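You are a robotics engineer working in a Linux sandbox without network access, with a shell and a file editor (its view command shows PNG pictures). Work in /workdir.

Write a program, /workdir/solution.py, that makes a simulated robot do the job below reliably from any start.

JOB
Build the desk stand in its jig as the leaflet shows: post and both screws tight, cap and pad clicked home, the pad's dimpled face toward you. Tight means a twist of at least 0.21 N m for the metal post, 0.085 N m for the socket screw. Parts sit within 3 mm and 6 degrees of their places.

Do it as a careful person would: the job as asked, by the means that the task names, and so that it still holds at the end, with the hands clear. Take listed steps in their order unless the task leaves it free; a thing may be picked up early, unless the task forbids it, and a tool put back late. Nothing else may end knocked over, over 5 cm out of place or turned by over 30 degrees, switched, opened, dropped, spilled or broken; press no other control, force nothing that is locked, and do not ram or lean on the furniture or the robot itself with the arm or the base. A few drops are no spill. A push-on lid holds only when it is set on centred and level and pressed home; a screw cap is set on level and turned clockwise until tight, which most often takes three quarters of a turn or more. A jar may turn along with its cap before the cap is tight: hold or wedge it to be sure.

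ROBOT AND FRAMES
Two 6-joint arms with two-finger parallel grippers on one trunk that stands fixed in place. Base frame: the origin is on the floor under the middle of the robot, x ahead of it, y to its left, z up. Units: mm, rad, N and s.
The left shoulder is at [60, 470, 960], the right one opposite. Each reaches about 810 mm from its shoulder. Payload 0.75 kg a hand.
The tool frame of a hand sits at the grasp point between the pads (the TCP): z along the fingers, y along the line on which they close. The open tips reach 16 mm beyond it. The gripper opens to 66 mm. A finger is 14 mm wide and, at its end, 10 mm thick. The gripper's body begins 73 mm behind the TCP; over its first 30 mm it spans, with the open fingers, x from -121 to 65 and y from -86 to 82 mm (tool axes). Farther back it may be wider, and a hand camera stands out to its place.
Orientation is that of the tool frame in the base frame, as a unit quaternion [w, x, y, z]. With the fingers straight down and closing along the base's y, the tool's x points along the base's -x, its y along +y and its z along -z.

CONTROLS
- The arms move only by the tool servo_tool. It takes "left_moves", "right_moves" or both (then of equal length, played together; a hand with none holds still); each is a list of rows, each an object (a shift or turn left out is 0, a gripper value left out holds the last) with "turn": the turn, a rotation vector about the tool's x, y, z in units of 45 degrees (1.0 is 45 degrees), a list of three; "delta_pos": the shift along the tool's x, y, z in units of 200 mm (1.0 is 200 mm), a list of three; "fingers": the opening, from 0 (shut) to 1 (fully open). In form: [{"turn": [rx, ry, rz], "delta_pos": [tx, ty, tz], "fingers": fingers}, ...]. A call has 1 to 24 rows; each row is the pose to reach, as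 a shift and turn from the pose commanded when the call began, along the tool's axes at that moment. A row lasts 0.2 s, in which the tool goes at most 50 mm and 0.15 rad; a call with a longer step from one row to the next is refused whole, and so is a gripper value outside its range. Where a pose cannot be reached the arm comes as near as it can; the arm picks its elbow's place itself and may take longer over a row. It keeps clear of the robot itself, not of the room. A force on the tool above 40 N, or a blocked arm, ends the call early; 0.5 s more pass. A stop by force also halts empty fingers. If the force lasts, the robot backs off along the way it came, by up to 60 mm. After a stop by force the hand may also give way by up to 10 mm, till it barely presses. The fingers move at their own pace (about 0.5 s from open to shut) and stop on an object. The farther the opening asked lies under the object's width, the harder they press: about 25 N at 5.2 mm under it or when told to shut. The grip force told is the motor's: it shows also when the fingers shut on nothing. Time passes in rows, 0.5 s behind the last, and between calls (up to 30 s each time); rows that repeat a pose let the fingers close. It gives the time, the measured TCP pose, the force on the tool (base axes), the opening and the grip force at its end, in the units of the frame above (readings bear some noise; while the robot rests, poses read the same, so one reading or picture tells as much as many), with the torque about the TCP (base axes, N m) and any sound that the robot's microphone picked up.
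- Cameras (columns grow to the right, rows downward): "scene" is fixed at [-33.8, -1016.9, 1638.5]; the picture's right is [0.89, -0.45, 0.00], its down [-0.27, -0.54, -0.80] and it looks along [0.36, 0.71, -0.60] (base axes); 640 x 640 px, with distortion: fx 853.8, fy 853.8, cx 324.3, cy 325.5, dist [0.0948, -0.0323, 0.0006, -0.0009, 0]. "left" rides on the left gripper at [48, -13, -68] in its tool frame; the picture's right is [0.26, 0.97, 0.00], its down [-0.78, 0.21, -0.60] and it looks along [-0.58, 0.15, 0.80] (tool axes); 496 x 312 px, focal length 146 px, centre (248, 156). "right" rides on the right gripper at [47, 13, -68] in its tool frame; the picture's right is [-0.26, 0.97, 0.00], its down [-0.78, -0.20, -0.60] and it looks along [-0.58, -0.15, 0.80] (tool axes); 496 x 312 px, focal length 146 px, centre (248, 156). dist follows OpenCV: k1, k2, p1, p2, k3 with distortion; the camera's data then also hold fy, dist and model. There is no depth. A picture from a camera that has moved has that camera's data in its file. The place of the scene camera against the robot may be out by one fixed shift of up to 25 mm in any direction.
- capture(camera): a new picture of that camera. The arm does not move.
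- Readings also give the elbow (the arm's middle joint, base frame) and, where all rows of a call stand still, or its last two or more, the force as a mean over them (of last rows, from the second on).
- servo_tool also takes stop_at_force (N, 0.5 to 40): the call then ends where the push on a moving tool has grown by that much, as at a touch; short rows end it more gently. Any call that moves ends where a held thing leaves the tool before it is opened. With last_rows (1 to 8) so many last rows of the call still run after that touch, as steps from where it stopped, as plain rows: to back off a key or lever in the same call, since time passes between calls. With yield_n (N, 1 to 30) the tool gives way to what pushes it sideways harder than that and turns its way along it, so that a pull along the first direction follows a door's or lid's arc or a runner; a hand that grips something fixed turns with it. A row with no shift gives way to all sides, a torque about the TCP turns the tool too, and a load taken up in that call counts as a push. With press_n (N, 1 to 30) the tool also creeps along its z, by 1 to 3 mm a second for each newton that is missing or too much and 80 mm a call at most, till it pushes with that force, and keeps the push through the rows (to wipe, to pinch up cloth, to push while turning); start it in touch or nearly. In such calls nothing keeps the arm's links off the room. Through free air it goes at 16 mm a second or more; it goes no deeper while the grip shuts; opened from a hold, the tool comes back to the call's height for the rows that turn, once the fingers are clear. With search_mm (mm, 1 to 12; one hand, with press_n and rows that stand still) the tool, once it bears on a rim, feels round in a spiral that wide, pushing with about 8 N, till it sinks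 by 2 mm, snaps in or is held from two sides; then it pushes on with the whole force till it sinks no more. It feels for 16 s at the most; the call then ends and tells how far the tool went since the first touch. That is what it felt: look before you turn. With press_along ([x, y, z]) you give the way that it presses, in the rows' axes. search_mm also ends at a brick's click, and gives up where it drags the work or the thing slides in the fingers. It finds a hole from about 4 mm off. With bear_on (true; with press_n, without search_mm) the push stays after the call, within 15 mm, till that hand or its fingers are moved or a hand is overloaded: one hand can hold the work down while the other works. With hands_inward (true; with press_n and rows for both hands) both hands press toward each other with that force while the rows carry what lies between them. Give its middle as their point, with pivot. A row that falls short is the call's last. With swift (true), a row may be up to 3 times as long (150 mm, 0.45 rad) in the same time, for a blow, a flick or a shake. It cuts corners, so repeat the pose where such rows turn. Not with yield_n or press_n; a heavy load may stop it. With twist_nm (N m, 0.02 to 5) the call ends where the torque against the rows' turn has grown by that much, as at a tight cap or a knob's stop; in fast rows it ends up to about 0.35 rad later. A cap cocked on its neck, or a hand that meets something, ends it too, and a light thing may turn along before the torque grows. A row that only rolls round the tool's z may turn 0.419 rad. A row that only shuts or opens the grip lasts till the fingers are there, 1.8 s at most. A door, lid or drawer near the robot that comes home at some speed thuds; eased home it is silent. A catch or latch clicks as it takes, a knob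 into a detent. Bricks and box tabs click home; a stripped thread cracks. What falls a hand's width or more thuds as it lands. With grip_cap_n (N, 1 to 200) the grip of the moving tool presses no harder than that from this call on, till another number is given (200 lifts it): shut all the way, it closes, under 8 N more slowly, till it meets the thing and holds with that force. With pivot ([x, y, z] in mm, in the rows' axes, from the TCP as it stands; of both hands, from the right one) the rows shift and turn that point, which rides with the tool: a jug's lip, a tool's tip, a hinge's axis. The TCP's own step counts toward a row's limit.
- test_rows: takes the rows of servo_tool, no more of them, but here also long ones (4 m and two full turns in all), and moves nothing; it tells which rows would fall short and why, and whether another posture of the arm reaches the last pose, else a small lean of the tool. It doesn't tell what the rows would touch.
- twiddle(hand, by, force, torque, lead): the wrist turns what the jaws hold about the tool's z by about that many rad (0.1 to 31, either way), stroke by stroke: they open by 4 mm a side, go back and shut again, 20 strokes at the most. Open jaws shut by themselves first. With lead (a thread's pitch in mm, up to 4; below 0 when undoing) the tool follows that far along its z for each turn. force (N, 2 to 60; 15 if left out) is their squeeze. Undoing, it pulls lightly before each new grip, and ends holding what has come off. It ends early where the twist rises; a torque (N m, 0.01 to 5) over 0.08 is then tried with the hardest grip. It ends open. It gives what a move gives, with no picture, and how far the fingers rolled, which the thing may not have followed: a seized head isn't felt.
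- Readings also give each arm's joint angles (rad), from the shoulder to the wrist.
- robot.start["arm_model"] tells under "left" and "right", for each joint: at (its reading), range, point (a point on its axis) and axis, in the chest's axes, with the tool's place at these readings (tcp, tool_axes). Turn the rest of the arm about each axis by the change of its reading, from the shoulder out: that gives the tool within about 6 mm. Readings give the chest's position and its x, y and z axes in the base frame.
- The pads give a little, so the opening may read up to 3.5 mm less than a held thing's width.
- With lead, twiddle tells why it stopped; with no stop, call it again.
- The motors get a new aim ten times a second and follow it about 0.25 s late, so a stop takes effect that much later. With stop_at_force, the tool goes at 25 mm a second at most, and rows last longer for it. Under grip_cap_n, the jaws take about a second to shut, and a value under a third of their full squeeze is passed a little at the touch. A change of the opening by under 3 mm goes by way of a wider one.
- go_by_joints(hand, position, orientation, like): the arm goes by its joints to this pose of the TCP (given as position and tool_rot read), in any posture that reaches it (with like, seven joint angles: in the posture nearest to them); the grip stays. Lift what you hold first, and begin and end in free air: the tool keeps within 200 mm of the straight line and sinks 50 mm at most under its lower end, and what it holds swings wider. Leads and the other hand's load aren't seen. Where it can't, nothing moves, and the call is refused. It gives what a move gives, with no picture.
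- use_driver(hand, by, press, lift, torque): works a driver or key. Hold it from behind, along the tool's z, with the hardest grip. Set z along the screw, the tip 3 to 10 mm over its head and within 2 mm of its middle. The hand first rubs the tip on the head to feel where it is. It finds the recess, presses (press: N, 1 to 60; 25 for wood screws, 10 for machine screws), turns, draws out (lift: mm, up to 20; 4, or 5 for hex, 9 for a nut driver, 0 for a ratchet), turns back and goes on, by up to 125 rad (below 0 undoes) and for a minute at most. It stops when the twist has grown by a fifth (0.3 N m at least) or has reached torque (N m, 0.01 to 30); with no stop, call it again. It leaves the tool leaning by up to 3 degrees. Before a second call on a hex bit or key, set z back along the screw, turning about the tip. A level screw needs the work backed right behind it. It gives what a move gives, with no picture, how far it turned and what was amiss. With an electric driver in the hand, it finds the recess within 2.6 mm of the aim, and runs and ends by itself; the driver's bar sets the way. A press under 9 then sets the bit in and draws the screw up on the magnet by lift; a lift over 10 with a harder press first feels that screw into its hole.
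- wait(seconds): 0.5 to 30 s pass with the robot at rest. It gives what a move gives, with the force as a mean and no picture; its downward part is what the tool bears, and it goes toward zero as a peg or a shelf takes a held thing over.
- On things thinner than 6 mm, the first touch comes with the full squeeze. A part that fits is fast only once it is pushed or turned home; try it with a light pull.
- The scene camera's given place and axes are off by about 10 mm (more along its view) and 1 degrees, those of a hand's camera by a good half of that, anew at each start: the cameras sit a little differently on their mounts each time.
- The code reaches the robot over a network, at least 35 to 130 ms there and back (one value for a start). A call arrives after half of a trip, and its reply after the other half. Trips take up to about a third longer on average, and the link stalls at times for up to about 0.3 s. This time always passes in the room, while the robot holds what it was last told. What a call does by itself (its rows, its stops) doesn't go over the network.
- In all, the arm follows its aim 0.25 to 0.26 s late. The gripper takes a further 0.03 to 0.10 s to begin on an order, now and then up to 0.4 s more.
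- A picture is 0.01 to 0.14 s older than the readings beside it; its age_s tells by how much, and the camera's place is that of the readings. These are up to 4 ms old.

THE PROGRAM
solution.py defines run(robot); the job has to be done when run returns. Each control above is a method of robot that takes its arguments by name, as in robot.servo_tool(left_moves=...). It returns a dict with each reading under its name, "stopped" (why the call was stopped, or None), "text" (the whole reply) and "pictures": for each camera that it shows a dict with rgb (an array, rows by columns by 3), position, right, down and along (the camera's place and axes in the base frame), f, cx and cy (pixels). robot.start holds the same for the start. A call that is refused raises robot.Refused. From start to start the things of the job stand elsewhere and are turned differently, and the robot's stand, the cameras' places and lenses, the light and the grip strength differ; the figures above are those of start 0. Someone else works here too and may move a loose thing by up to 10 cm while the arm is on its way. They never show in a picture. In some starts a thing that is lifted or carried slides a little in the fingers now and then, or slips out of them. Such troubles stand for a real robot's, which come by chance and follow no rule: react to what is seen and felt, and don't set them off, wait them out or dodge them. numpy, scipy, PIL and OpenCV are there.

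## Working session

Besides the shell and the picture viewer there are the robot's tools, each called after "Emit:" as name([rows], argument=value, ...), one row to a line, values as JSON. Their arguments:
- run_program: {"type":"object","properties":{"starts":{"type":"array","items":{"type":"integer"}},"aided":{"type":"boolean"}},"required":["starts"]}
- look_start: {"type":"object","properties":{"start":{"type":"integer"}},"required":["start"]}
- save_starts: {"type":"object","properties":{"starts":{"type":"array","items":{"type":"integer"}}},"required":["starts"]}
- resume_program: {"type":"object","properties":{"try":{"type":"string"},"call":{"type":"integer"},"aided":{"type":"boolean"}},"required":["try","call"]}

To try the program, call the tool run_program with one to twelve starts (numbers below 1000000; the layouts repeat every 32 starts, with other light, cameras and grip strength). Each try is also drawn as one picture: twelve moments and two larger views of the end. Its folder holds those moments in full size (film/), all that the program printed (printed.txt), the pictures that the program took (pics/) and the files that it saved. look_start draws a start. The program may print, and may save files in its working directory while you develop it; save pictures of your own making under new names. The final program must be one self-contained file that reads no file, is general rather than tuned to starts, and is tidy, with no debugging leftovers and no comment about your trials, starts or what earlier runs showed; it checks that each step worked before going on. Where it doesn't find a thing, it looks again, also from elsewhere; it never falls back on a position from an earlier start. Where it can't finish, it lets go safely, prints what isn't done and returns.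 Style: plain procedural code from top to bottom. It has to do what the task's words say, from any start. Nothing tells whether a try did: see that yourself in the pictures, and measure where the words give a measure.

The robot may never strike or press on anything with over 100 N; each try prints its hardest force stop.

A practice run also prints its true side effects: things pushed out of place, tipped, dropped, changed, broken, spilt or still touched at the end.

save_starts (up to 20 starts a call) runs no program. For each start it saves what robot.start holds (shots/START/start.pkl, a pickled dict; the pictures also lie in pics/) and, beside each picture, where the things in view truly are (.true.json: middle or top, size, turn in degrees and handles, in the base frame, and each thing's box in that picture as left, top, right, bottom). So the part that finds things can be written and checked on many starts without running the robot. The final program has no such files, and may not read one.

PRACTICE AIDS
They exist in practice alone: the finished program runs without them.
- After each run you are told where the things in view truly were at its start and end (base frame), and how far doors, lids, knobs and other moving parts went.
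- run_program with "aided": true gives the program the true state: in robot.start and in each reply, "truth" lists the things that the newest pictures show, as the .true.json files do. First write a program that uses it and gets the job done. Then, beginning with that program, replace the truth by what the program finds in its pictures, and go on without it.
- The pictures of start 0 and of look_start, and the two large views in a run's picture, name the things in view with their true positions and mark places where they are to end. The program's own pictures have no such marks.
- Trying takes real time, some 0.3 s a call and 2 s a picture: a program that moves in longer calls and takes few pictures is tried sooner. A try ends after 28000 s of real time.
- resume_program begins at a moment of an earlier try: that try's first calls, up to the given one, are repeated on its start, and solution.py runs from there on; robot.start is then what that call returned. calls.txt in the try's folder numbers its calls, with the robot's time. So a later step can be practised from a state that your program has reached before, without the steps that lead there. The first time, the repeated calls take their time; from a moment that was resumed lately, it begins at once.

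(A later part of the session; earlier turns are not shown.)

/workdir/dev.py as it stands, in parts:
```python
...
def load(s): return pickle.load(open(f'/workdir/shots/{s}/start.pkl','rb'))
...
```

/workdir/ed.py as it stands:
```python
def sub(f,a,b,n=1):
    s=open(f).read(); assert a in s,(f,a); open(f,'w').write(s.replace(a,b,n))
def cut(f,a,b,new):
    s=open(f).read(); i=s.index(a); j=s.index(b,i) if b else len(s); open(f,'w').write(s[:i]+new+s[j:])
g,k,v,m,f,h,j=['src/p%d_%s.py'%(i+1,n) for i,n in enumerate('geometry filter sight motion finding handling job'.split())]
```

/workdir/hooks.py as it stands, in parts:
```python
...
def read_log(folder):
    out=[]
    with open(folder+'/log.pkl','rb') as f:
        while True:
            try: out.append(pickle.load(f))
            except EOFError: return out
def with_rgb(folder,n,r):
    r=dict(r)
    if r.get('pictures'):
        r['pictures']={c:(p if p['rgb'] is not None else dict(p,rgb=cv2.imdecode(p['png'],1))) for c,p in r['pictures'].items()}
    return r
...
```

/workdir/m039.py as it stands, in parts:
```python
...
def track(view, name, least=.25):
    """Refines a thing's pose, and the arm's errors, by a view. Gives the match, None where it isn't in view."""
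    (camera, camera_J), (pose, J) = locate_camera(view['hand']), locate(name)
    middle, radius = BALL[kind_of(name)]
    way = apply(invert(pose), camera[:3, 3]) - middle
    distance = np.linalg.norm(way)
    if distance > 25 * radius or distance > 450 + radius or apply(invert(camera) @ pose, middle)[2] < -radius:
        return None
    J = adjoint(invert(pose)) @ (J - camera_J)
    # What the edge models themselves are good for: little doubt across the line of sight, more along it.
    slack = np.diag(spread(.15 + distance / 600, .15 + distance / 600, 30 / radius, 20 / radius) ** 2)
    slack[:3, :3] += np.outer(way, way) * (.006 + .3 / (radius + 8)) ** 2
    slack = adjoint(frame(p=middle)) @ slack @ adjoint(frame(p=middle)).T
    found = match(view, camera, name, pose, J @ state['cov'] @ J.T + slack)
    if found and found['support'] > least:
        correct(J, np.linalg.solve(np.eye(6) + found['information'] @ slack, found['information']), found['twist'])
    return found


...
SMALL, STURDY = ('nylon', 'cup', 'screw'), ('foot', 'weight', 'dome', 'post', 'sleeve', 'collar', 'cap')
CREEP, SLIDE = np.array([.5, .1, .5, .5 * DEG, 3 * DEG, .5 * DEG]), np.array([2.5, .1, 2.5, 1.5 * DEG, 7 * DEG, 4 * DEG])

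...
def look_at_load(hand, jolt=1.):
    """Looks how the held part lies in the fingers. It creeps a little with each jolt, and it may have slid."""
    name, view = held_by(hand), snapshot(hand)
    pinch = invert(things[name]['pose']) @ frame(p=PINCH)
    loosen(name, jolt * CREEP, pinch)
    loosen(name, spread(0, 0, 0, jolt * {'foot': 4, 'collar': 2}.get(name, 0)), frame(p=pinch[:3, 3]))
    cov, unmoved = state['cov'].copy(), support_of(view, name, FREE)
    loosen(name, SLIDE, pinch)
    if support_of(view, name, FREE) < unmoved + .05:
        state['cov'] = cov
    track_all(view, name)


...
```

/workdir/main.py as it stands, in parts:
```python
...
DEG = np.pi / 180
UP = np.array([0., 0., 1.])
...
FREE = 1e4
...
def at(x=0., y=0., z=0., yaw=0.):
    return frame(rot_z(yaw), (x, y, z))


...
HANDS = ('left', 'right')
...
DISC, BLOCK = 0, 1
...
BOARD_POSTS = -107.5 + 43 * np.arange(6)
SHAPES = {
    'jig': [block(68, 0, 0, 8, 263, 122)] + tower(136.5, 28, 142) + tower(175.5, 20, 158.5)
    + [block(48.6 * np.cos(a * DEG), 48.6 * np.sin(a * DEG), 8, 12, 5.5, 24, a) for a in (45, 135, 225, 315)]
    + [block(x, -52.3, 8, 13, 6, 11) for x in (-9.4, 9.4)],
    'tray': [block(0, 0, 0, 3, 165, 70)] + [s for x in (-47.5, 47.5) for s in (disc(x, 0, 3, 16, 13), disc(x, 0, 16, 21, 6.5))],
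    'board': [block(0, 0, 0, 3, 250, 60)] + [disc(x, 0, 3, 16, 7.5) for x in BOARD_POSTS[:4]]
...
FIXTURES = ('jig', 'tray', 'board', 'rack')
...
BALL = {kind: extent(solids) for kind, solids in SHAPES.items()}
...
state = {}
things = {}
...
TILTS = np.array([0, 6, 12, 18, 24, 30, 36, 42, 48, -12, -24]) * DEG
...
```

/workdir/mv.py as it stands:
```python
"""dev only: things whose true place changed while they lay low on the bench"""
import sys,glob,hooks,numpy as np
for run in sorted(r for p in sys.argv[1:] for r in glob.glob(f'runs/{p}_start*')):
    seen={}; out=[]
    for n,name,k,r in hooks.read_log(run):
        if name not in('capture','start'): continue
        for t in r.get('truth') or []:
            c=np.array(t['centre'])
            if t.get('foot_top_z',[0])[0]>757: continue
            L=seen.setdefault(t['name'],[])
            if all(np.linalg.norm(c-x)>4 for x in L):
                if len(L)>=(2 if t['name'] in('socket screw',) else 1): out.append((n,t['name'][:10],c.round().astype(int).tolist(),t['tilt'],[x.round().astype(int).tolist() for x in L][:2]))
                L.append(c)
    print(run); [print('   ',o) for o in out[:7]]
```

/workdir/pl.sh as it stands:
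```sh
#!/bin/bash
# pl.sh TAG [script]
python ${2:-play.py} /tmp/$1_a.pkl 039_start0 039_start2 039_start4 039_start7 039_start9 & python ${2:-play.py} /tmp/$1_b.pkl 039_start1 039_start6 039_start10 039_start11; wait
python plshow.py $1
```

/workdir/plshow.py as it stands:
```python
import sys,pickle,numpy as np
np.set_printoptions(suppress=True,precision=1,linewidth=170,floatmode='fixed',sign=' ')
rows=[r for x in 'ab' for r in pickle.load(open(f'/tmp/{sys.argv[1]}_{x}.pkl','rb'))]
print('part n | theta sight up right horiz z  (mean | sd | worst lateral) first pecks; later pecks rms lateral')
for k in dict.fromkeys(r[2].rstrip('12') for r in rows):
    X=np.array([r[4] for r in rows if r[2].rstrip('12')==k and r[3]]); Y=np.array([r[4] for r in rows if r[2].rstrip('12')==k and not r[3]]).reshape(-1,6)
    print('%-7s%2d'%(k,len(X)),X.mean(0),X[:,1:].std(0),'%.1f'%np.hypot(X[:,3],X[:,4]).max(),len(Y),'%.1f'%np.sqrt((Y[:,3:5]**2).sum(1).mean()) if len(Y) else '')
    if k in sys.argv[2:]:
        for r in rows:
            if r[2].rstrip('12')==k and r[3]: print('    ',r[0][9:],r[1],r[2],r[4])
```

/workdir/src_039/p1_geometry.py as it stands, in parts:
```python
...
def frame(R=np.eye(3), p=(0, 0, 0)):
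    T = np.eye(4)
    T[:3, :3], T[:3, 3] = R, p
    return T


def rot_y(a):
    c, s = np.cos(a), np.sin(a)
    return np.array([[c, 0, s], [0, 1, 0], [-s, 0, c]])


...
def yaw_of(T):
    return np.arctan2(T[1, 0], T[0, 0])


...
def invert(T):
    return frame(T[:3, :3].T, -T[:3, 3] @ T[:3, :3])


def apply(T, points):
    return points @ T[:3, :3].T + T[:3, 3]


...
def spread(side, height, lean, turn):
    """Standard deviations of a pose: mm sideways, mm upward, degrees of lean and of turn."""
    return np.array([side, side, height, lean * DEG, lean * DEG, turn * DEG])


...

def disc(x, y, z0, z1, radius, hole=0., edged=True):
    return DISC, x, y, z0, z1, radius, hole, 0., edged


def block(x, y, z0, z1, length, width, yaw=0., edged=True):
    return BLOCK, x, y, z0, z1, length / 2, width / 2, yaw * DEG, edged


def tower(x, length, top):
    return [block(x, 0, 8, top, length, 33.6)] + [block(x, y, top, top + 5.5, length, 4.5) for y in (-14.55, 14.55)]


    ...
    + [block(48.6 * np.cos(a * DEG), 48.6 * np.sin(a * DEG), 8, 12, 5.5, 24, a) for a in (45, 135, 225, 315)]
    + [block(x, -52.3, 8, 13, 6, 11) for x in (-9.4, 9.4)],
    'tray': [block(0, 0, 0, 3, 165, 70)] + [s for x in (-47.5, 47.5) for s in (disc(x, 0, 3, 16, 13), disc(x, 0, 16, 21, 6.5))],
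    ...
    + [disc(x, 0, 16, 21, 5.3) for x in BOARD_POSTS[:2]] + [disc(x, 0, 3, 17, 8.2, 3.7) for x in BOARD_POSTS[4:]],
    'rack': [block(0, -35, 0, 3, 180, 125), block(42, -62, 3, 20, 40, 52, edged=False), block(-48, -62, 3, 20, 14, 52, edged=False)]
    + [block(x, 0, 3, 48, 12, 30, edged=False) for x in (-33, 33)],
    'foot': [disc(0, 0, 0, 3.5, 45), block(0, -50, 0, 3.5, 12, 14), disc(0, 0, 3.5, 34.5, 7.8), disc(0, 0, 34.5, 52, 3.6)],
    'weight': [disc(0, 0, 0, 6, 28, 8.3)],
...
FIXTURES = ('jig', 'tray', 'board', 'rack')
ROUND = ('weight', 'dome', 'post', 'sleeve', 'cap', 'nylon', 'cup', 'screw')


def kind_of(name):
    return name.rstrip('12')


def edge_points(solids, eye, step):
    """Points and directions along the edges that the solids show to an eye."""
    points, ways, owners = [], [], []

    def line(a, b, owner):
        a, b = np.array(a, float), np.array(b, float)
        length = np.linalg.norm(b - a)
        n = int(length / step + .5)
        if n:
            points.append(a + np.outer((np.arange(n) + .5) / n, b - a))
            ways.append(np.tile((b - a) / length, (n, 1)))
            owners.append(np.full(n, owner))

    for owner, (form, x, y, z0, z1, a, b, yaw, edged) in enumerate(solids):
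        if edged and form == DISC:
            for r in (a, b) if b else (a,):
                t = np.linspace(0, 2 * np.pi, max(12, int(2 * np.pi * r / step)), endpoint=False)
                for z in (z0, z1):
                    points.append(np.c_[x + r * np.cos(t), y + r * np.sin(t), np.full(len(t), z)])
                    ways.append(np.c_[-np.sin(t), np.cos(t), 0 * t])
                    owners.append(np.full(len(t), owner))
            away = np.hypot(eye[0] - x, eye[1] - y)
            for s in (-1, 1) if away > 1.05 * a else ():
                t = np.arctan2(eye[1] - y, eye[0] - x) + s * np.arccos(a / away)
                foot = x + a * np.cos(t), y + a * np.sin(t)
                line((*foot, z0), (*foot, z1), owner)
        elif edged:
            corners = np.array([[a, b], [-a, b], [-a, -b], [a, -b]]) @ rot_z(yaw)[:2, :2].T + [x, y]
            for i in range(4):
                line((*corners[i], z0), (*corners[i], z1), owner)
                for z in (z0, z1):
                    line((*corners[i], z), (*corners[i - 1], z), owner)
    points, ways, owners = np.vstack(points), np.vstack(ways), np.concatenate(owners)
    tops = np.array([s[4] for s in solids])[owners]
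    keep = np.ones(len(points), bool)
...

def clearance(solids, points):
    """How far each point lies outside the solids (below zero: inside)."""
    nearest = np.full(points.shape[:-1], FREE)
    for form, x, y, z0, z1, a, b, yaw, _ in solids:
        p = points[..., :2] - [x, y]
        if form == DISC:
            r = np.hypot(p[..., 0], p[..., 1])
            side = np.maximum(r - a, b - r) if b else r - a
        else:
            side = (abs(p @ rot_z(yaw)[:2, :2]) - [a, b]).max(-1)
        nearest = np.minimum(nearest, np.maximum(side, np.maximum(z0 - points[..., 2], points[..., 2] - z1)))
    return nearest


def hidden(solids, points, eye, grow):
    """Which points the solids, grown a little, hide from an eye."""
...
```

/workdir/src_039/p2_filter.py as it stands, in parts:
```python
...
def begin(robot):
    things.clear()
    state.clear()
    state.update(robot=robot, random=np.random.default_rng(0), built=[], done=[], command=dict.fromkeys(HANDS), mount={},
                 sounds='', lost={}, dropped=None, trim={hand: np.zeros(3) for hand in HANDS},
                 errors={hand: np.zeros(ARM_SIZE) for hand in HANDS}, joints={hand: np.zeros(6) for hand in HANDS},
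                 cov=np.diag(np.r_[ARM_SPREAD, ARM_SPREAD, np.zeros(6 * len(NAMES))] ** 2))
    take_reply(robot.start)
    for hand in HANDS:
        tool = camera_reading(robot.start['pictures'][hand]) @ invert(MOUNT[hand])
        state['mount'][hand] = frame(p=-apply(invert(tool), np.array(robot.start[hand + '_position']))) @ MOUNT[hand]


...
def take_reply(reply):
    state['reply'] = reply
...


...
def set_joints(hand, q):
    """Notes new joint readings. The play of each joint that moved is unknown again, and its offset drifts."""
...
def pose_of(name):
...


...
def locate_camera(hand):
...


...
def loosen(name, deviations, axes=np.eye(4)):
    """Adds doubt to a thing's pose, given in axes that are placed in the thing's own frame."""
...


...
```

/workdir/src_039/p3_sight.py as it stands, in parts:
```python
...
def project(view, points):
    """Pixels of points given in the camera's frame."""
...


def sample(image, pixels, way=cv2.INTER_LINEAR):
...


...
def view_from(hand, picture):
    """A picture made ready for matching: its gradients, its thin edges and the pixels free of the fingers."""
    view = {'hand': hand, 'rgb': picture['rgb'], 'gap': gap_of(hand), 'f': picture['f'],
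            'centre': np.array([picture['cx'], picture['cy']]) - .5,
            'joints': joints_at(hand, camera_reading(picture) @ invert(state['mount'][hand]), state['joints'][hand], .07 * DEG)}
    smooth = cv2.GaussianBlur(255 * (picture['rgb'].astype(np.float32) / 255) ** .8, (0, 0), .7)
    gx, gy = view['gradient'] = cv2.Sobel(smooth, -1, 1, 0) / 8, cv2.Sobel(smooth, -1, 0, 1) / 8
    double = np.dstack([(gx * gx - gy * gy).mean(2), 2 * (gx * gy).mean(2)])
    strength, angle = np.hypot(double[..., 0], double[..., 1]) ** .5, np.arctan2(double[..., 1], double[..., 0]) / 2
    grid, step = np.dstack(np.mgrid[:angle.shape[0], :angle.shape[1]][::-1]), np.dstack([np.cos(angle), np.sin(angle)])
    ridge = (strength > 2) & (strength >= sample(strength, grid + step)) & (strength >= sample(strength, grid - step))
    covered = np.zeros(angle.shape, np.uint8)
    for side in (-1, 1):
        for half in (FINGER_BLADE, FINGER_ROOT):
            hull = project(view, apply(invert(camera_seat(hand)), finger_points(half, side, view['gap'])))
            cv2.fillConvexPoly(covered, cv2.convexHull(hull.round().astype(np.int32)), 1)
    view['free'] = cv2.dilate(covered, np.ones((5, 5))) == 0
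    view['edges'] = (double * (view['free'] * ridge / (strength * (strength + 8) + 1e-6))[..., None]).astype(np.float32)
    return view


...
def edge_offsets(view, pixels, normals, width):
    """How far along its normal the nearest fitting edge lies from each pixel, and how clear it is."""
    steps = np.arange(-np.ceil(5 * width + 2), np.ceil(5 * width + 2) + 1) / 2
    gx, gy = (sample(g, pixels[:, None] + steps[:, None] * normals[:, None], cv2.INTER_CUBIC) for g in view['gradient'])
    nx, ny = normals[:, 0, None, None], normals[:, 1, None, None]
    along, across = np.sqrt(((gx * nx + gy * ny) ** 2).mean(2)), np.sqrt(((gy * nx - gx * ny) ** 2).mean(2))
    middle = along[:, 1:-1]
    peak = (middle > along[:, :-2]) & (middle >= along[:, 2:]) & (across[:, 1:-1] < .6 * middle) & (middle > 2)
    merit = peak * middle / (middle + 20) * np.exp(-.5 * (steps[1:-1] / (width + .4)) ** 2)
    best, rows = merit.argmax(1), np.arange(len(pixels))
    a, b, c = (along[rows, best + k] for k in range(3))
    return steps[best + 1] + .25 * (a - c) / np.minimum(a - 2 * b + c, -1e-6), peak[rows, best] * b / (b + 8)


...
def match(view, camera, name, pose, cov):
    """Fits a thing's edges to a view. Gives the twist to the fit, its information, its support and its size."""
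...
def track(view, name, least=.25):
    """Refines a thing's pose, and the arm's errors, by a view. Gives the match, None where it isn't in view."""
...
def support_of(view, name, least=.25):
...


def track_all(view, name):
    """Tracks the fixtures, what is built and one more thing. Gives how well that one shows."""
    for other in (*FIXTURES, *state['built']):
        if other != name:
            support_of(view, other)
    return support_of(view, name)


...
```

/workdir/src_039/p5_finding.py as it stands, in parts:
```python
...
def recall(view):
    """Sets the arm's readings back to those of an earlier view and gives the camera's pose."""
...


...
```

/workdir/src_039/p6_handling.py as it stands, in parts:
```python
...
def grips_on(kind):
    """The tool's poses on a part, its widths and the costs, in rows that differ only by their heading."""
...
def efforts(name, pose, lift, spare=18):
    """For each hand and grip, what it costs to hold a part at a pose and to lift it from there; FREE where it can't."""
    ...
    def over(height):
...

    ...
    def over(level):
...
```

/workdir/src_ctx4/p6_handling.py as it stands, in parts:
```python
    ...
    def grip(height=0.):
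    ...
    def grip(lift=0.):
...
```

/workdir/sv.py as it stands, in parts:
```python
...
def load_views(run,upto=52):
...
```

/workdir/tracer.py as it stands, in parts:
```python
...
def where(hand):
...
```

View /workdir/v/a.png

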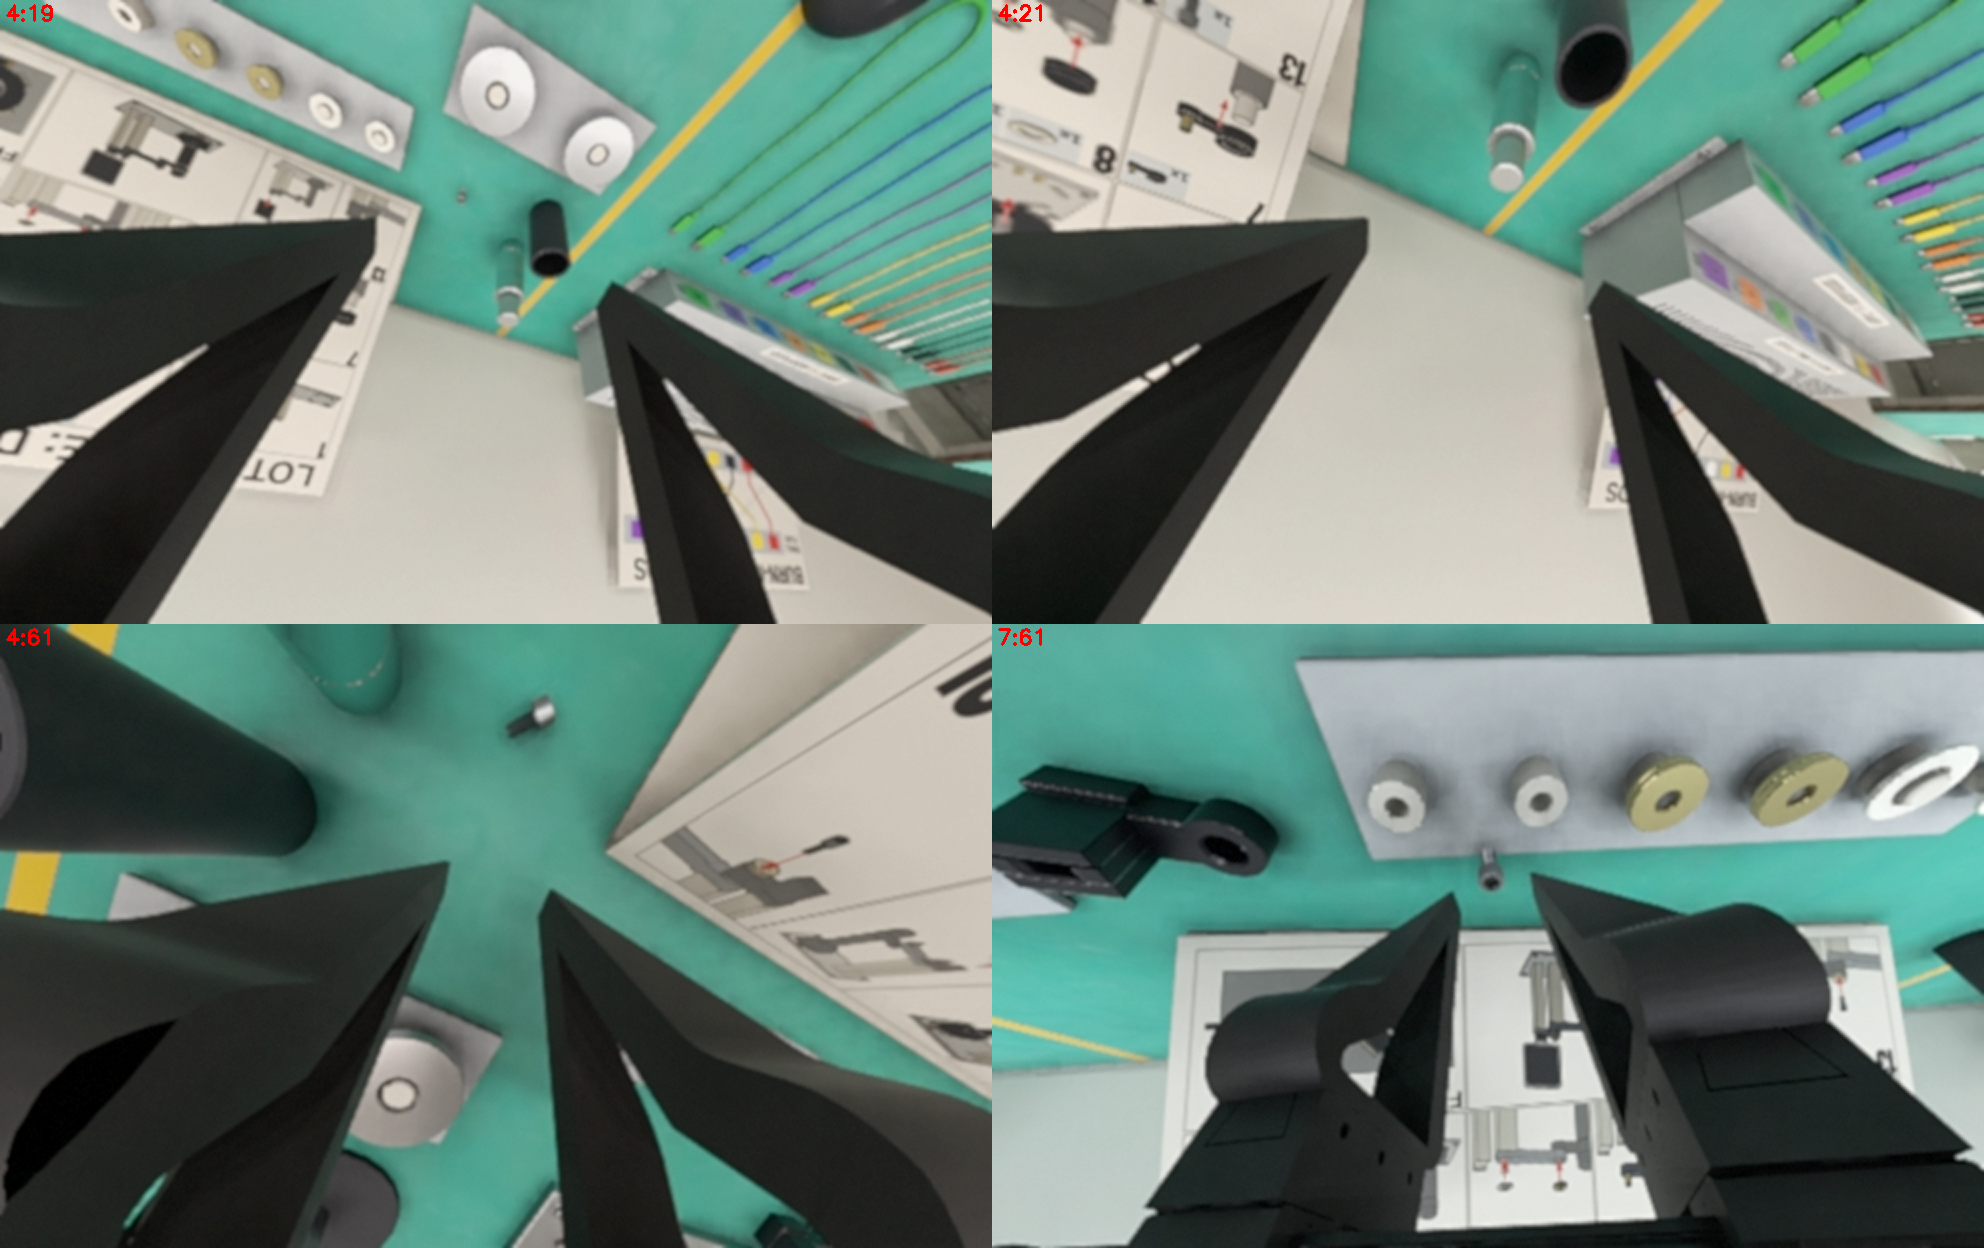

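```bash
cd /workdir; python - <<'P'
import cv2,glob,numpy as np
fs=sorted(glob.glob('runs/039_start0/film/*'))+sorted(glob.glob('runs/039_start10/film/*'))
print([ (f[-14:],cv2.imread(f).shape) for f in fs[:3]])
ims=[cv2.imread(f) for f in (fs[3],fs[6],fs[8],fs[9],fs[14],fs[17])]
h,w=ims[0].shape[:2]
ims=[cv2.resize(i,(640,int(640*h/w))) for i in ims]
cv2.imwrite('v/a.png',np.vstack([np.hstack(ims[:3]),np.hstack(ims[3:])]))
P
```

```text
[('film/00_0s.png', (400, 640, 3)), ('ilm/01_50s.png', (400, 640, 3)), ('lm/02_128s.png', (400, 640, 3))]
```

View /workdir/v/a.png

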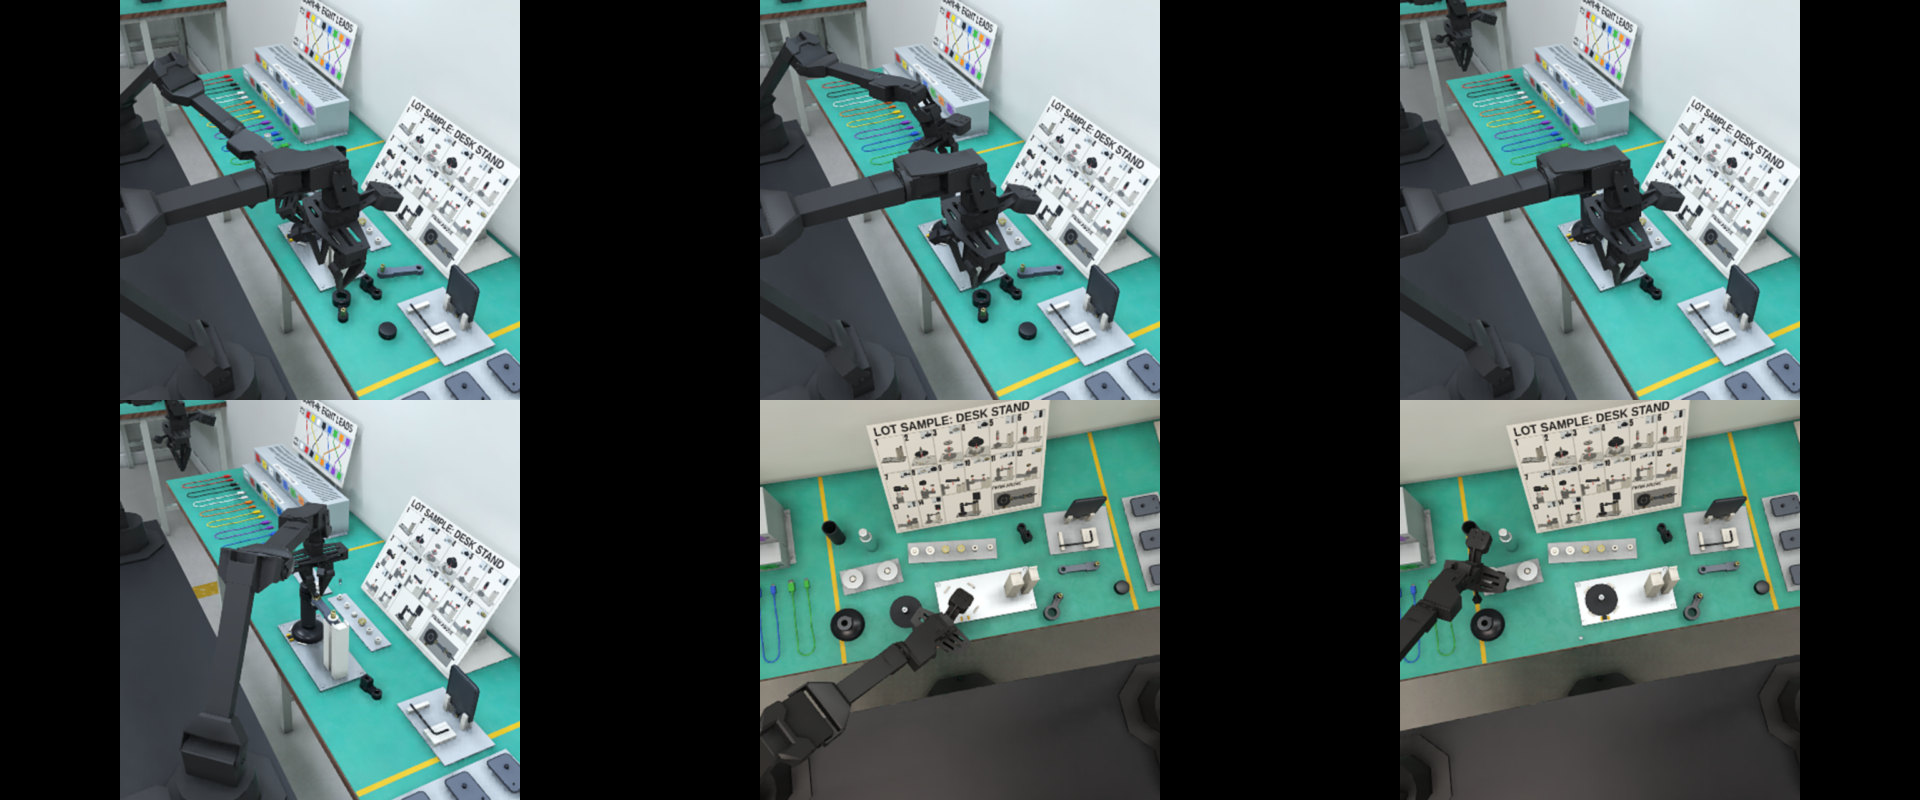

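```bash
cd /workdir; cat > t17.py <<'P'
from sv import *
import pickle
s,t=pickle.load(open('/tmp/sv_039_start10.pkl','rb')); state.update(s); things.update(t)
M.TILTS=np.arange(-66,67,6)*DEG; M.grips_on.cache_clear()
for n in ('foot','dome'): things.pop(n)
G,W,own=grips_on('screw'); print((own<FREE).sum(1))
for j in [(145,30),(145,-30),(145,24),(136,24),(158,24),(175,26),(158,0),(110,0),(115,20),(195,0),(145,45),(100,30)]:
    pose=pose_of('jig')@at(*j,8); t0=time.time()
    e=efforts('screw1',pose,25)
    ok=np.argwhere(e<FREE); b=sorted(ok.tolist(),key=lambda i:e[tuple(i)])[:6]
    print(j,len(ok),'%.1fs'%(time.time()-t0),[(HANDS[h][0],round(M.TILTS[r]/DEG),int(round((k*15+yaw_of(pose)/DEG+180)%360-180)),round(e[h,r,k],1)) for h,r,k in b])
P
python t17.py
```

```text
[24 24 24 24 24 24 24 24 24 24 24 24 24 24 24 24 24 24 24 24 24 24 24]
(145, 30) 0 0.8s []
(145, -30) 11 0.9s [('r', -42, -180, np.float64(4.8)), ('r', 48, 0, np.float64(6.6)), ('r', 54, 0, np.float64(7.4)), ('r', -42, -165, np.float64(7.9)), ('r', 60, 0, np.float64(7.9)), ('r', 42, -15, np.float64(8.0))]
(145, 24) 0 0.9s []
(136, 24) 0 0.8s []
(158, 24) 0 0.8s []
(175, 26) 1 0.7s [('r', 48, 165, np.float64(6.5))]
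(158, 0) 0 0.7s []
(110, 0) 10 0.8s [('r', 42, -90, np.float64(4.5)), ('r', 36, -90, np.float64(4.6)), ('r', 36, -75, np.float64(6.2)), ('r', 42, -75, np.float64(6.6)), ('l', 48, -75, np.float64(6.7)), ('r', 48, -75, np.float64(7.4))]
(115, 20) 0 0.7s []
(195, 0) 2 0.7s [('r', 48, 90, np.float64(6.4)), ('r', 54, 90, np.float64(9.2))]
(145, 45) 12 0.7s [('r', -36, -30, np.float64(2.5)), ('r', 36, 150, np.float64(2.7)), ('r', 48, 135, np.float64(2.8)), ('r', 42, 135, np.float64(2.9)), ('r', -36, -45, np.float64(3.3)), ('r', -30, 0, np.float64(3.5))]
(100, 30) 16 0.7s [('l', 48, -60, np.float64(1.9)), ('r', 42, -60, np.float64(2.6)), ('r', 48, -60, np.float64(3.0)), ('l', 48, -75, np.float64(3.1)), ('r', 36, -75, np.float64(3.4)), ('l', 48, -45, np.float64(3.4))]
```

```bash
cd /workdir; sed -i "s/e=efforts('screw1',pose,25)/e=efforts('screw1',pose,25,int(sys.argv[1]))/; s/round(e\[h,r,k\],1)/float(round(e[h,r,k],1))/" t17.py; python t17.py 6; sed -i 's/^M.TILTS=/M.REACH=599.; M.HEADINGS=np.arange(0,360,15)*DEG+7.5*DEG; M.TILTS=/' t17.py; python t17.py 6
```

```text
[24 24 24 24 24 24 24 24 24 24 24 24 24 24 24 24 24 24 24 24 24 24 24]
(145, 30) 0 0.8s []
(145, -30) 12 0.7s [('r', -42, -180, 4.8), ('r', -42, 165, 5.2), ('r', 42, -15, 5.4), ('r', 48, -15, 6.1), ('r', 48, 0, 6.6), ('r', 54, -15, 6.6)]
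(145, 24) 0 0.8s []
(136, 24) 0 0.7s []
(158, 24) 0 0.7s []
(175, 26) 0 0.7s []
(158, 0) 0 0.8s []
(110, 0) 10 0.8s [('r', 36, -75, 4.5), ('r', 42, -90, 4.5), ('r', 42, -75, 4.6), ('r', 36, -90, 4.6), ('l', 48, -75, 4.7), ('r', 48, -75, 5.3)]
(115, 20) 0 0.7s []
(195, 0) 2 0.7s [('r', 48, 90, 6.4), ('r', 54, 90, 9.2)]
(145, 45) 15 0.7s [('r', -36, -30, 2.5), ('r', 36, 150, 2.7), ('r', 48, 135, 2.8), ('r', 42, 135, 2.9), ('r', -36, -45, 3.3), ('r', -30, 0, 3.5)]
(100, 30) 19 0.7s [('l', 48, -60, 1.6), ('r', 42, -60, 2.3), ('r', 48, -60, 2.7), ('l', 48, -45, 2.7), ('r', 48, -45, 2.8), ('l', 48, -75, 3.0)]
[24 24 24 24 24 24 24 24 24 24 24 24 24 24 24 24 24 24 24 24 24 24 24]
(145, 30) 2 0.7s [('r', 54, 135, 6.2), ('r', 60, 135, 6.6)]
(145, -30) 12 0.7s [('r', -42, 165, 4.6), ('r', 48, -15, 6.1), ('r', -42, -180, 6.1), ('r', 54, -15, 6.7), ('r', 42, -30, 7.0), ('r', 60, -15, 7.2)]
(145, 24) 0 0.6s []
(136, 24) 0 0.6s []
(158, 24) 0 0.7s []
(175, 26) 0 0.8s []
(158, 0) 0 0.7s []
(110, 0) 6 0.8s [('r', 42, -90, 4.0), ('r', 36, -90, 4.0), ('l', 48, -90, 4.4), ('l', 54, -90, 5.2), ('r', 48, -90, 5.3), ('r', 36, -105, 5.3)]
(115, 20) 0 0.7s []
(195, 0) 0 0.7s []
(145, 45) 14 0.7s [('r', -36, -30, 2.3), ('r', -42, -60, 2.5), ('r', 36, 135, 3.3), ('r', 48, 135, 3.8), ('r', 42, 120, 3.8), ('r', -30, -15, 4.3)]
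(100, 30) 23 0.8s [('l', 48, -60, 1.9), ('l', 48, -75, 2.2), ('r', 42, -60, 2.6), ('r', 48, -60, 2.7), ('l', 54, -60, 2.7), ('r', 42, -75, 2.9)]
```

```bash
cd /workdir; cat >> sv.py <<'P'
import pickle
def at_picture(run,n,names=FIXTURES):
    s,t=pickle.load(open(f'/tmp/sv_{run}.pkl','rb')); state.clear(); things.clear(); state.update(s); things.update(t)
    for m,name,kw,r in hooks.read_log('runs/'+run):
        if m>n: break
        if name=='capture' and m==n:
            h=kw['camera']; v=view_from(h,hooks.with_rgb('',n,r)['pictures'][h]); set_joints(h,v['joints'])
            for _ in range(2):
                for x in names: track(v,x)
            return v
        if name in('servo_tool','wait') and 'refused' not in r: take_reply(r)
def unproject(v,px,name,z):
    C=invert(pose_of(name))@locate_camera(v['hand'])[0]; d=C[:3,:3]@np.r_[(np.array(px)-v['centre'])/v['f'],1]
    return C[:3,3]+d*(z-C[2,3])/d[2]
def flat(v,name,z,box,S=5):
    xs,ys=np.arange(box[0],box[1],1/S),np.arange(box[3],box[2],-1/S); G=np.dstack([*np.meshgrid(xs,ys),np.full((len(ys),len(xs)),z)])
    im=sample(v['rgb'],project(v,apply(invert(locate_camera(v['hand'])[0])@pose_of(name),G)),cv2.INTER_CUBIC)
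    for x in range(-300,300,10):
        if box[0]<=x<box[1]: cv2.line(im,(int((x-box[0])*S),0),(int((x-box[0])*S),len(ys)),(255,0,0) if x%50==0 else (0,0,255),1)
        if box[2]<=x<box[3]: cv2.line(im,(0,int((box[3]-x)*S)),(len(xs),int((box[3]-x)*S)),(255,0,0) if x%50==0 else (0,0,255),1)
    return im
P
cat > t18.py <<'P'
from sv import *
ims=[]
for run,n,name,z,box in [('039_start4',56,'jig',11,(-70,30,-70,0)),('039_start7',56,'jig',11,(-70,30,0,70)),('039_start1',67,'jig',11,(110,210,-70,0)),('039_start10',64,'jig',13,(-50,50,-70,0)),('039_start1',73,'rack',22,(-70,30,-100,-30)),('039_start1',73,'rack',22,(-20,80,-100,-30))]:
    v=at_picture(run,n); ims.append(flat(v,name,z,box,6))
cv2.imwrite('v/a.png',np.vstack([np.hstack(ims[:3]),np.hstack(ims[3:])])[...,::-1])
for run,n,name in [('039_start7',61,'board'),('039_start1',73,'rack'),('039_start4',19,'tray'),('039_start4',19,'board')]:
    base=list(SHAPES[name]); out=[]
    for t in (2,3,4,5,6,7):
        SHAPES[name][0]=base[0][:4]+(t,)+base[0][5:]; v=at_picture(run,n); out.append('%.2f'%track(v,name)['support'])
    SHAPES[name][:]=base; print(name,out)
P
python t18.py
```

```text
board ['0.47', '0.42', '0.45', '0.39', '0.44', '0.42']
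rack ['0.71', '0.71', '0.71', '0.71', '0.71', '0.71']
tray ['0.64', '0.64', '0.63', '0.62', '0.62', '0.60']
board ['0.57', '0.55', '0.56', '0.54', '0.54', '0.52']
```

View /workdir/v/a.png

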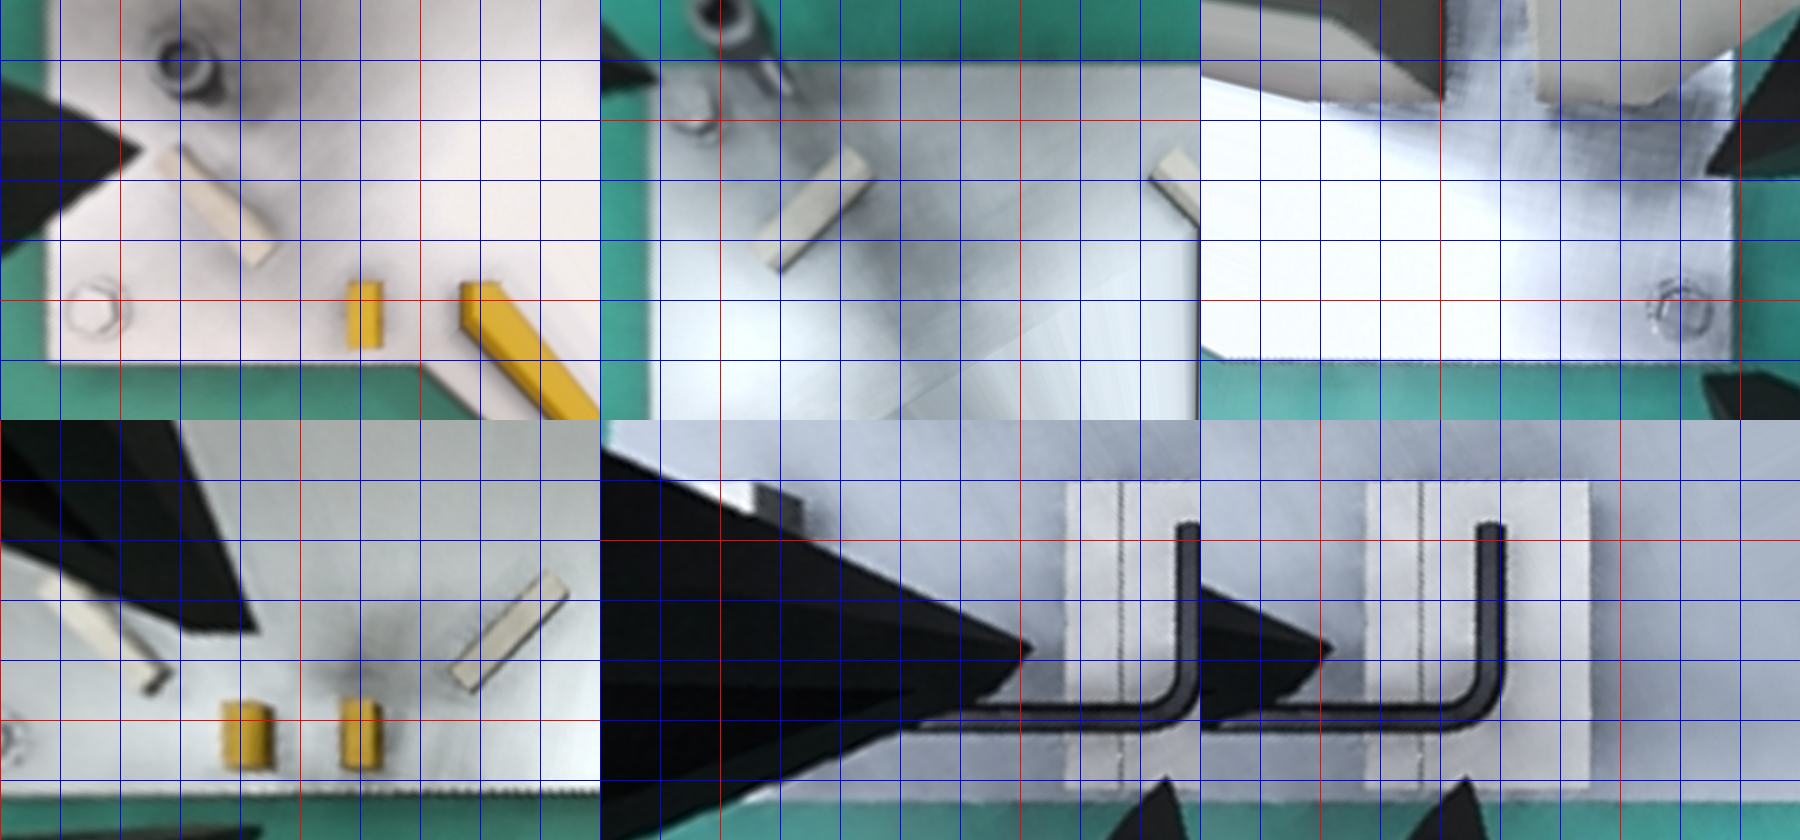

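```bash
cd /workdir; cat > t19.py <<'P'
from sv import *
name=sys.argv[1]; data=[]
for run in ('039_start7','039_start0','039_start10','039_start2'):
    views,T=load_views(run); s,t=pickle.load(open(f'/tmp/sv_{run}.pkl','rb')); state.update(s); things.update(t)
    P=pose_of(name); vs=sorted(views,key=lambda v:np.linalg.norm(recall(v)[:3,3]-P[:3,3]))[:5]
    data+=[(v,recall(v),P) for v in vs]
things.clear(); cov=np.diag(spread(1.5,1.5,.5,.7)**2); base=list(SHAPES[name])
def score(p):
    SHAPES[name][0]=block(p[3],p[4],0,p[0],p[1],p[2]); state['random']=np.random.default_rng(0)
    r=[match(v,c,name,P,cov) for v,c,P in data]; r=[x for x in r if x]
    return sum(x['support']*x['size'] for x in r)/sum(x['size'] for x in r)
b=base[0]
for t in (3,6):
    p=np.array([t,2*b[5],2*b[6],b[1],b[2]],float); best=score(p); print(name,p,'%.3f'%best)
    for step in (2,1,1,.5):
        for i in (1,2,3,4):
            for sg in (1,-1):
                while True:
                    q=p.copy(); q[i]+=sg*step*(1 if i<3 else .5); x=score(q)
                    if x>best+.001: p,best=q,x
                    else: break
    print('  ->',p,'%.3f'%best,flush=True)
P
(python t19.py board; python t19.py tray) > /tmp/a.txt 2>&1 & python t19.py rack > /tmp/b.txt 2>&1; wait; cat /tmp/a.txt /tmp/b.txt
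```

```text
board [  3. 250.  60.   0.   0.] 0.538
  -> [  3. 252.  60.   0.   0.] 0.553
board [  6. 250.  60.   0.   0.] 0.500
  -> [  6.  251.   59.    0.   -1.5] 0.529
tray [  3. 165.  70.   0.   0.] 0.507
  -> [  3.  166.   70.   -0.5   1. ] 0.515
tray [  6. 165.  70.   0.   0.] 0.508
  -> [  6.   166.    69.     0.     0.25] 0.513
rack [  3. 180. 125.   0. -35.] 0.652
  -> [  3. 180. 125.   0. -35.] 0.652
rack [  6. 180. 125.   0. -35.] 0.611
  -> [  6.  180.  124.5   1.  -35. ] 0.614
```

```bash
cd /workdir; sed -i 's/block(p\[3\],p\[4\],0,p\[0\]/block(p[3],p[4],p[0]-.05,p[0]/; s/for t in (3,6)/for t in (3,4.5,6)/; s/for step in (2,1,1,.5)/for step in (2,1)/' t19.py; (python t19.py board) > /tmp/a.txt 2>&1 & (python t19.py rack;  python t19.py tray) > /tmp/b.txt 2>&1; wait; cat /tmp/a.txt /tmp/b.txt
```

```text
board [  3. 250.  60.   0.   0.] 0.616
  -> [  3. 252.  60.   0.   0.] 0.629
board [  4.5 250.   60.    0.    0. ] 0.614
  -> [  4.5 252.   60.    0.   -1. ] 0.627
board [  6. 250.  60.   0.   0.] 0.611
  -> [  6.  250.   60.    0.   -1.5] 0.631
rack [  3. 180. 125.   0. -35.] 0.646
  -> [  3. 181. 125.   1. -35.] 0.649
rack [  4.5 180.  125.    0.  -35. ] 0.646
  -> [  4.5 180.  125.    0.  -35.5] 0.647
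rack [  6. 180. 125.   0. -35.] 0.644
  -> [  6. 180. 125.   1. -35.] 0.646
tray [  3. 165.  70.   0.   0.] 0.570
  -> [  3.  166.   70.   -0.5   1. ] 0.575
tray [  4.5 165.   70.    0.    0. ] 0.574
  -> [  4.5 166.   70.    0.    0. ] 0.576
tray [  6. 165.  70.   0.   0.] 0.579
  -> [  6. 165.  70.   0.   0.] 0.579
```

```bash
cd /workdir; for V in A B; do mkdir -p /tmp/est$V; cp play.py hooks.py dbg.py dev.py plshow.py pl.sh /tmp/est$V/; ln -sfn /workdir/runs /tmp/est$V/runs; cp m039.py /tmp/est$V/main.py; done
python - <<'P'
from ed import *
for V in 'AB':
    p=f'/tmp/est{V}/main.py'
    sub(p,"np.outer(way, way) * (.006 + .3 / (radius + 8)) ** 2","np.outer(way, way) * ((.006 + .3 / (radius + 8)) * (%s if things[name]['on'] in HANDS else 1)) ** 2"%(3 if V=='A' else 6))
    sub(p,"< unmoved + .05:","< unmoved + .05 or jolt < 1:")
sub('/tmp/estB/main.py',"CREEP, SLIDE = np.array([.5, .1, .5,","CREEP, SLIDE = np.array([.3, .1, .3,")
P
(cd /tmp/estA; ./pl.sh A > out.txt 2>&1; cd /tmp/estB; ./pl.sh B > out.txt 2>&1) > /dev/null 2>&1 &
python - <<'P'
import hooks,collections
c=collections.Counter()
for s in (0,10,11):
    for n,name,k,r in hooks.read_log(f'runs/039_start{s}'):
        if r and r.get('heard'): c[r['heard']]+=1
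print(c)
P
```

```text
Counter({'snap': 6, 'pop': 4, 'thud': 1, 'thud, thud': 1})
```

```bash
cd /workdir
python - <<'P'
from ed import *
# ---- geometry
cut(g,"def disc(x, y","def tower(",'''def disc(x, y, z0, z1, radius, hole=0., rims=2):
    """A round solid. Both of its rims show as edges, or the upper one, or none."""
    return DISC, x, y, z0, z1, radius, hole, 0., rims


def block(x, y, z0, z1, length, width, yaw=0., rims=2):
    return BLOCK, x, y, z0, z1, length / 2, width / 2, yaw * DEG, rims


''')
cut(g,"    + [block(x, -52.3, 8, 13, 6, 11)","    'foot': [",'''    + [block(x, -52.3, 8, 13, 6, 11) for x in (-9.4, 9.4)] + [disc(x, y, 8, 12, 5.5, rims=0) for x in (-54, 190) for y in (-52, 52)],
    'tray': [block(0, 0, 0, 6, 165, 70, rims=1)] + [s for x in (-47.5, 47.5) for s in (disc(x, 0, 6, 16, 13), disc(x, 0, 16, 21, 6.5))],
    'board': [block(0, -1, 0, 6, 250, 60, rims=1)] + [disc(x, 0, 6, 16, 7.5) for x in BOARD_POSTS[:4]]
    + [disc(x, 0, 16, 21, 5.3) for x in BOARD_POSTS[:2]] + [disc(x, 0, 6, 17, 8.2, 3.7) for x in BOARD_POSTS[4:]],
    'rack': [block(0, -35, 0, 6, 180, 125, rims=1), block(-4, -65, 6, 23, 132, 54, rims=0)]
    + [block(x, 0, 6, 48, 12, 30, rims=0) for x in (-33, 33)],
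''')
s=open(g).read().replace('edged=False','rims=0'); open(g,'w').write(s)
sub(g,"a, b, yaw, edged) in enumerate(solids):\n        if edged and form == DISC:","a, b, yaw, rims) in enumerate(solids):\n        levels = (z1, z0)[:rims]\n        if rims and form == DISC:")
sub(g,"                for z in (z0, z1):\n                    points.append","                for z in levels:\n                    points.append")
sub(g,"        elif edged:","        elif rims:")
sub(g,"                for z in (z0, z1):\n                    line(","                for z in levels:\n                    line(")
sub(g,"ROUND = ('weight', 'dome', 'post', 'sleeve', 'cap', 'nylon', 'cup', 'screw')\n","""ROUND = ('weight', 'dome', 'post', 'sleeve', 'cap', 'nylon', 'cup', 'screw')
# How the parts lie that can fall over.
LYING = {'post': frame(rot_y(90 * DEG), 16 * UP), 'sleeve': frame(rot_y(90 * DEG), 20 * UP), 'screw': frame(rot_y(78 * DEG), 2.5 * UP)}
""")
sub(g,"def edge_points(solids","""def is_lying(T):
    return bool(T[2, 2] < .7)


def edge_points(solids""")
sub(g,"def clearance(solids",'''def outline_of(solids, step=4.):
    """Points along all rims of the solids."""
    return edge_points([solid[:8] + (2,) for solid in solids], FREE * UP, step)[0]


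def clearance(solids''')
s=open(g).read().rstrip()+'''
OUTLINE = {kind: outline_of(solids, max(4., BALL[kind][1] / 12)) for kind, solids in SHAPES.items()}


def middle_of(name, pose):
    return apply(pose, BALL[kind_of(name)][0])


def top_of(name, pose):
    return apply(pose, OUTLINE[kind_of(name)])[:, 2].max()


'''
open(g,'w').write(s)
# ---- filter
sub(k,"sounds='', lost={}, dropped=None,","clicks=0, lost={}, dropped=None,")
# ---- sight
sub(v,"    gx, gy = view['gradient'] = cv2.Sobel(smooth, -1, 1, 0) / 8, cv2.Sobel(smooth, -1, 0, 1) / 8\n",
"    gx, gy = cv2.Sobel(smooth, -1, 1, 0) / 8, cv2.Sobel(smooth, -1, 0, 1) / 8\n    view['gradient'] = [(100 * g).astype(np.int16) for g in (gx, gy)]\n")
sub(v,"cv2.INTER_CUBIC) for g in view['gradient'])","cv2.INTER_CUBIC) / 100 for g in view['gradient'])")
sub(v,'''def track_all(view, name):
    """Tracks the fixtures, what is built and one more thing. Gives how well that one shows."""
    for other in (*FIXTURES, *state['built']):
        if other != name:
            support_of(view, other)
    return support_of(view, name)
''','''def greys_at(view, name, points):
    """How light a view is at points of a thing; not a number where the fingers or the thing itself hide them."""
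    seen = invert(locate_camera(view['hand'])[0]) @ pose_of(name)
    pixels = project(view, apply(seen, points))[None]
    shown = sample(np.pad(view['free'][1:-1, 1:-1], 1).astype(np.float32), pixels)[0] > .9
    shown &= ~hidden(SHAPES[kind_of(name)], points + .5 * UP, invert(seen)[:3, 3], 0)
    return np.where(shown, sample(view['rgb'], pixels)[0].mean(1), np.nan)


def find_tab(view):
    """Turns the foot to where a view shows its tab, dark between lighter flanks."""
    turns = np.arange(-180, 180, 1.) * DEG
    marks = np.array([(x, y, 3.5) for x in (-3, 3, -9.5, 9.5) for y in (-49, -53)])
    greys = greys_at(view, 'foot', np.vstack([apply(at(yaw=turn), marks) for turn in turns])).reshape(len(turns), -1)
    tab, flank = greys[:, :4].max(1), greys[:, 4:].min(1)
    contrast = np.convolve(np.nan_to_num((flank - tab) / (flank + tab + 20)), np.ones(5) / 5, 'same')
    if contrast.max() > .2 and abs(turns[contrast.argmax()]) > 2.5 * DEG:
        things['foot']['pose'] = things['foot']['pose'] @ at(yaw=turns[contrast.argmax()])
        loosen('foot', spread(0, 0, 0, 1.5))


def is_pale(view, name):
    """Whether the ring of a nylon washer shows light against the dark parts."""
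    greys = greys_at(view, name, np.array([apply(at(yaw=turn), np.array([8.8, 0, 2])) for turn in np.arange(0, 360, 10) * DEG]))
    return (greys > .45 * np.percentile(view['rgb'].mean(2)[view['free']], 90)).sum() > .7 * np.isfinite(greys).sum()


def track_all(view, name):
    """Tracks the fixtures, what is built and one more thing. Gives how well that one shows."""
    for other in (*FIXTURES, *state['built']):
        if other != name:
            support_of(view, other)
    support = support_of(view, name)
    if name == 'foot' and support > .25:
        find_tab(view)
    return support
''')
P
cat /tmp/estA/out.txt
```

```text
(no output)
```

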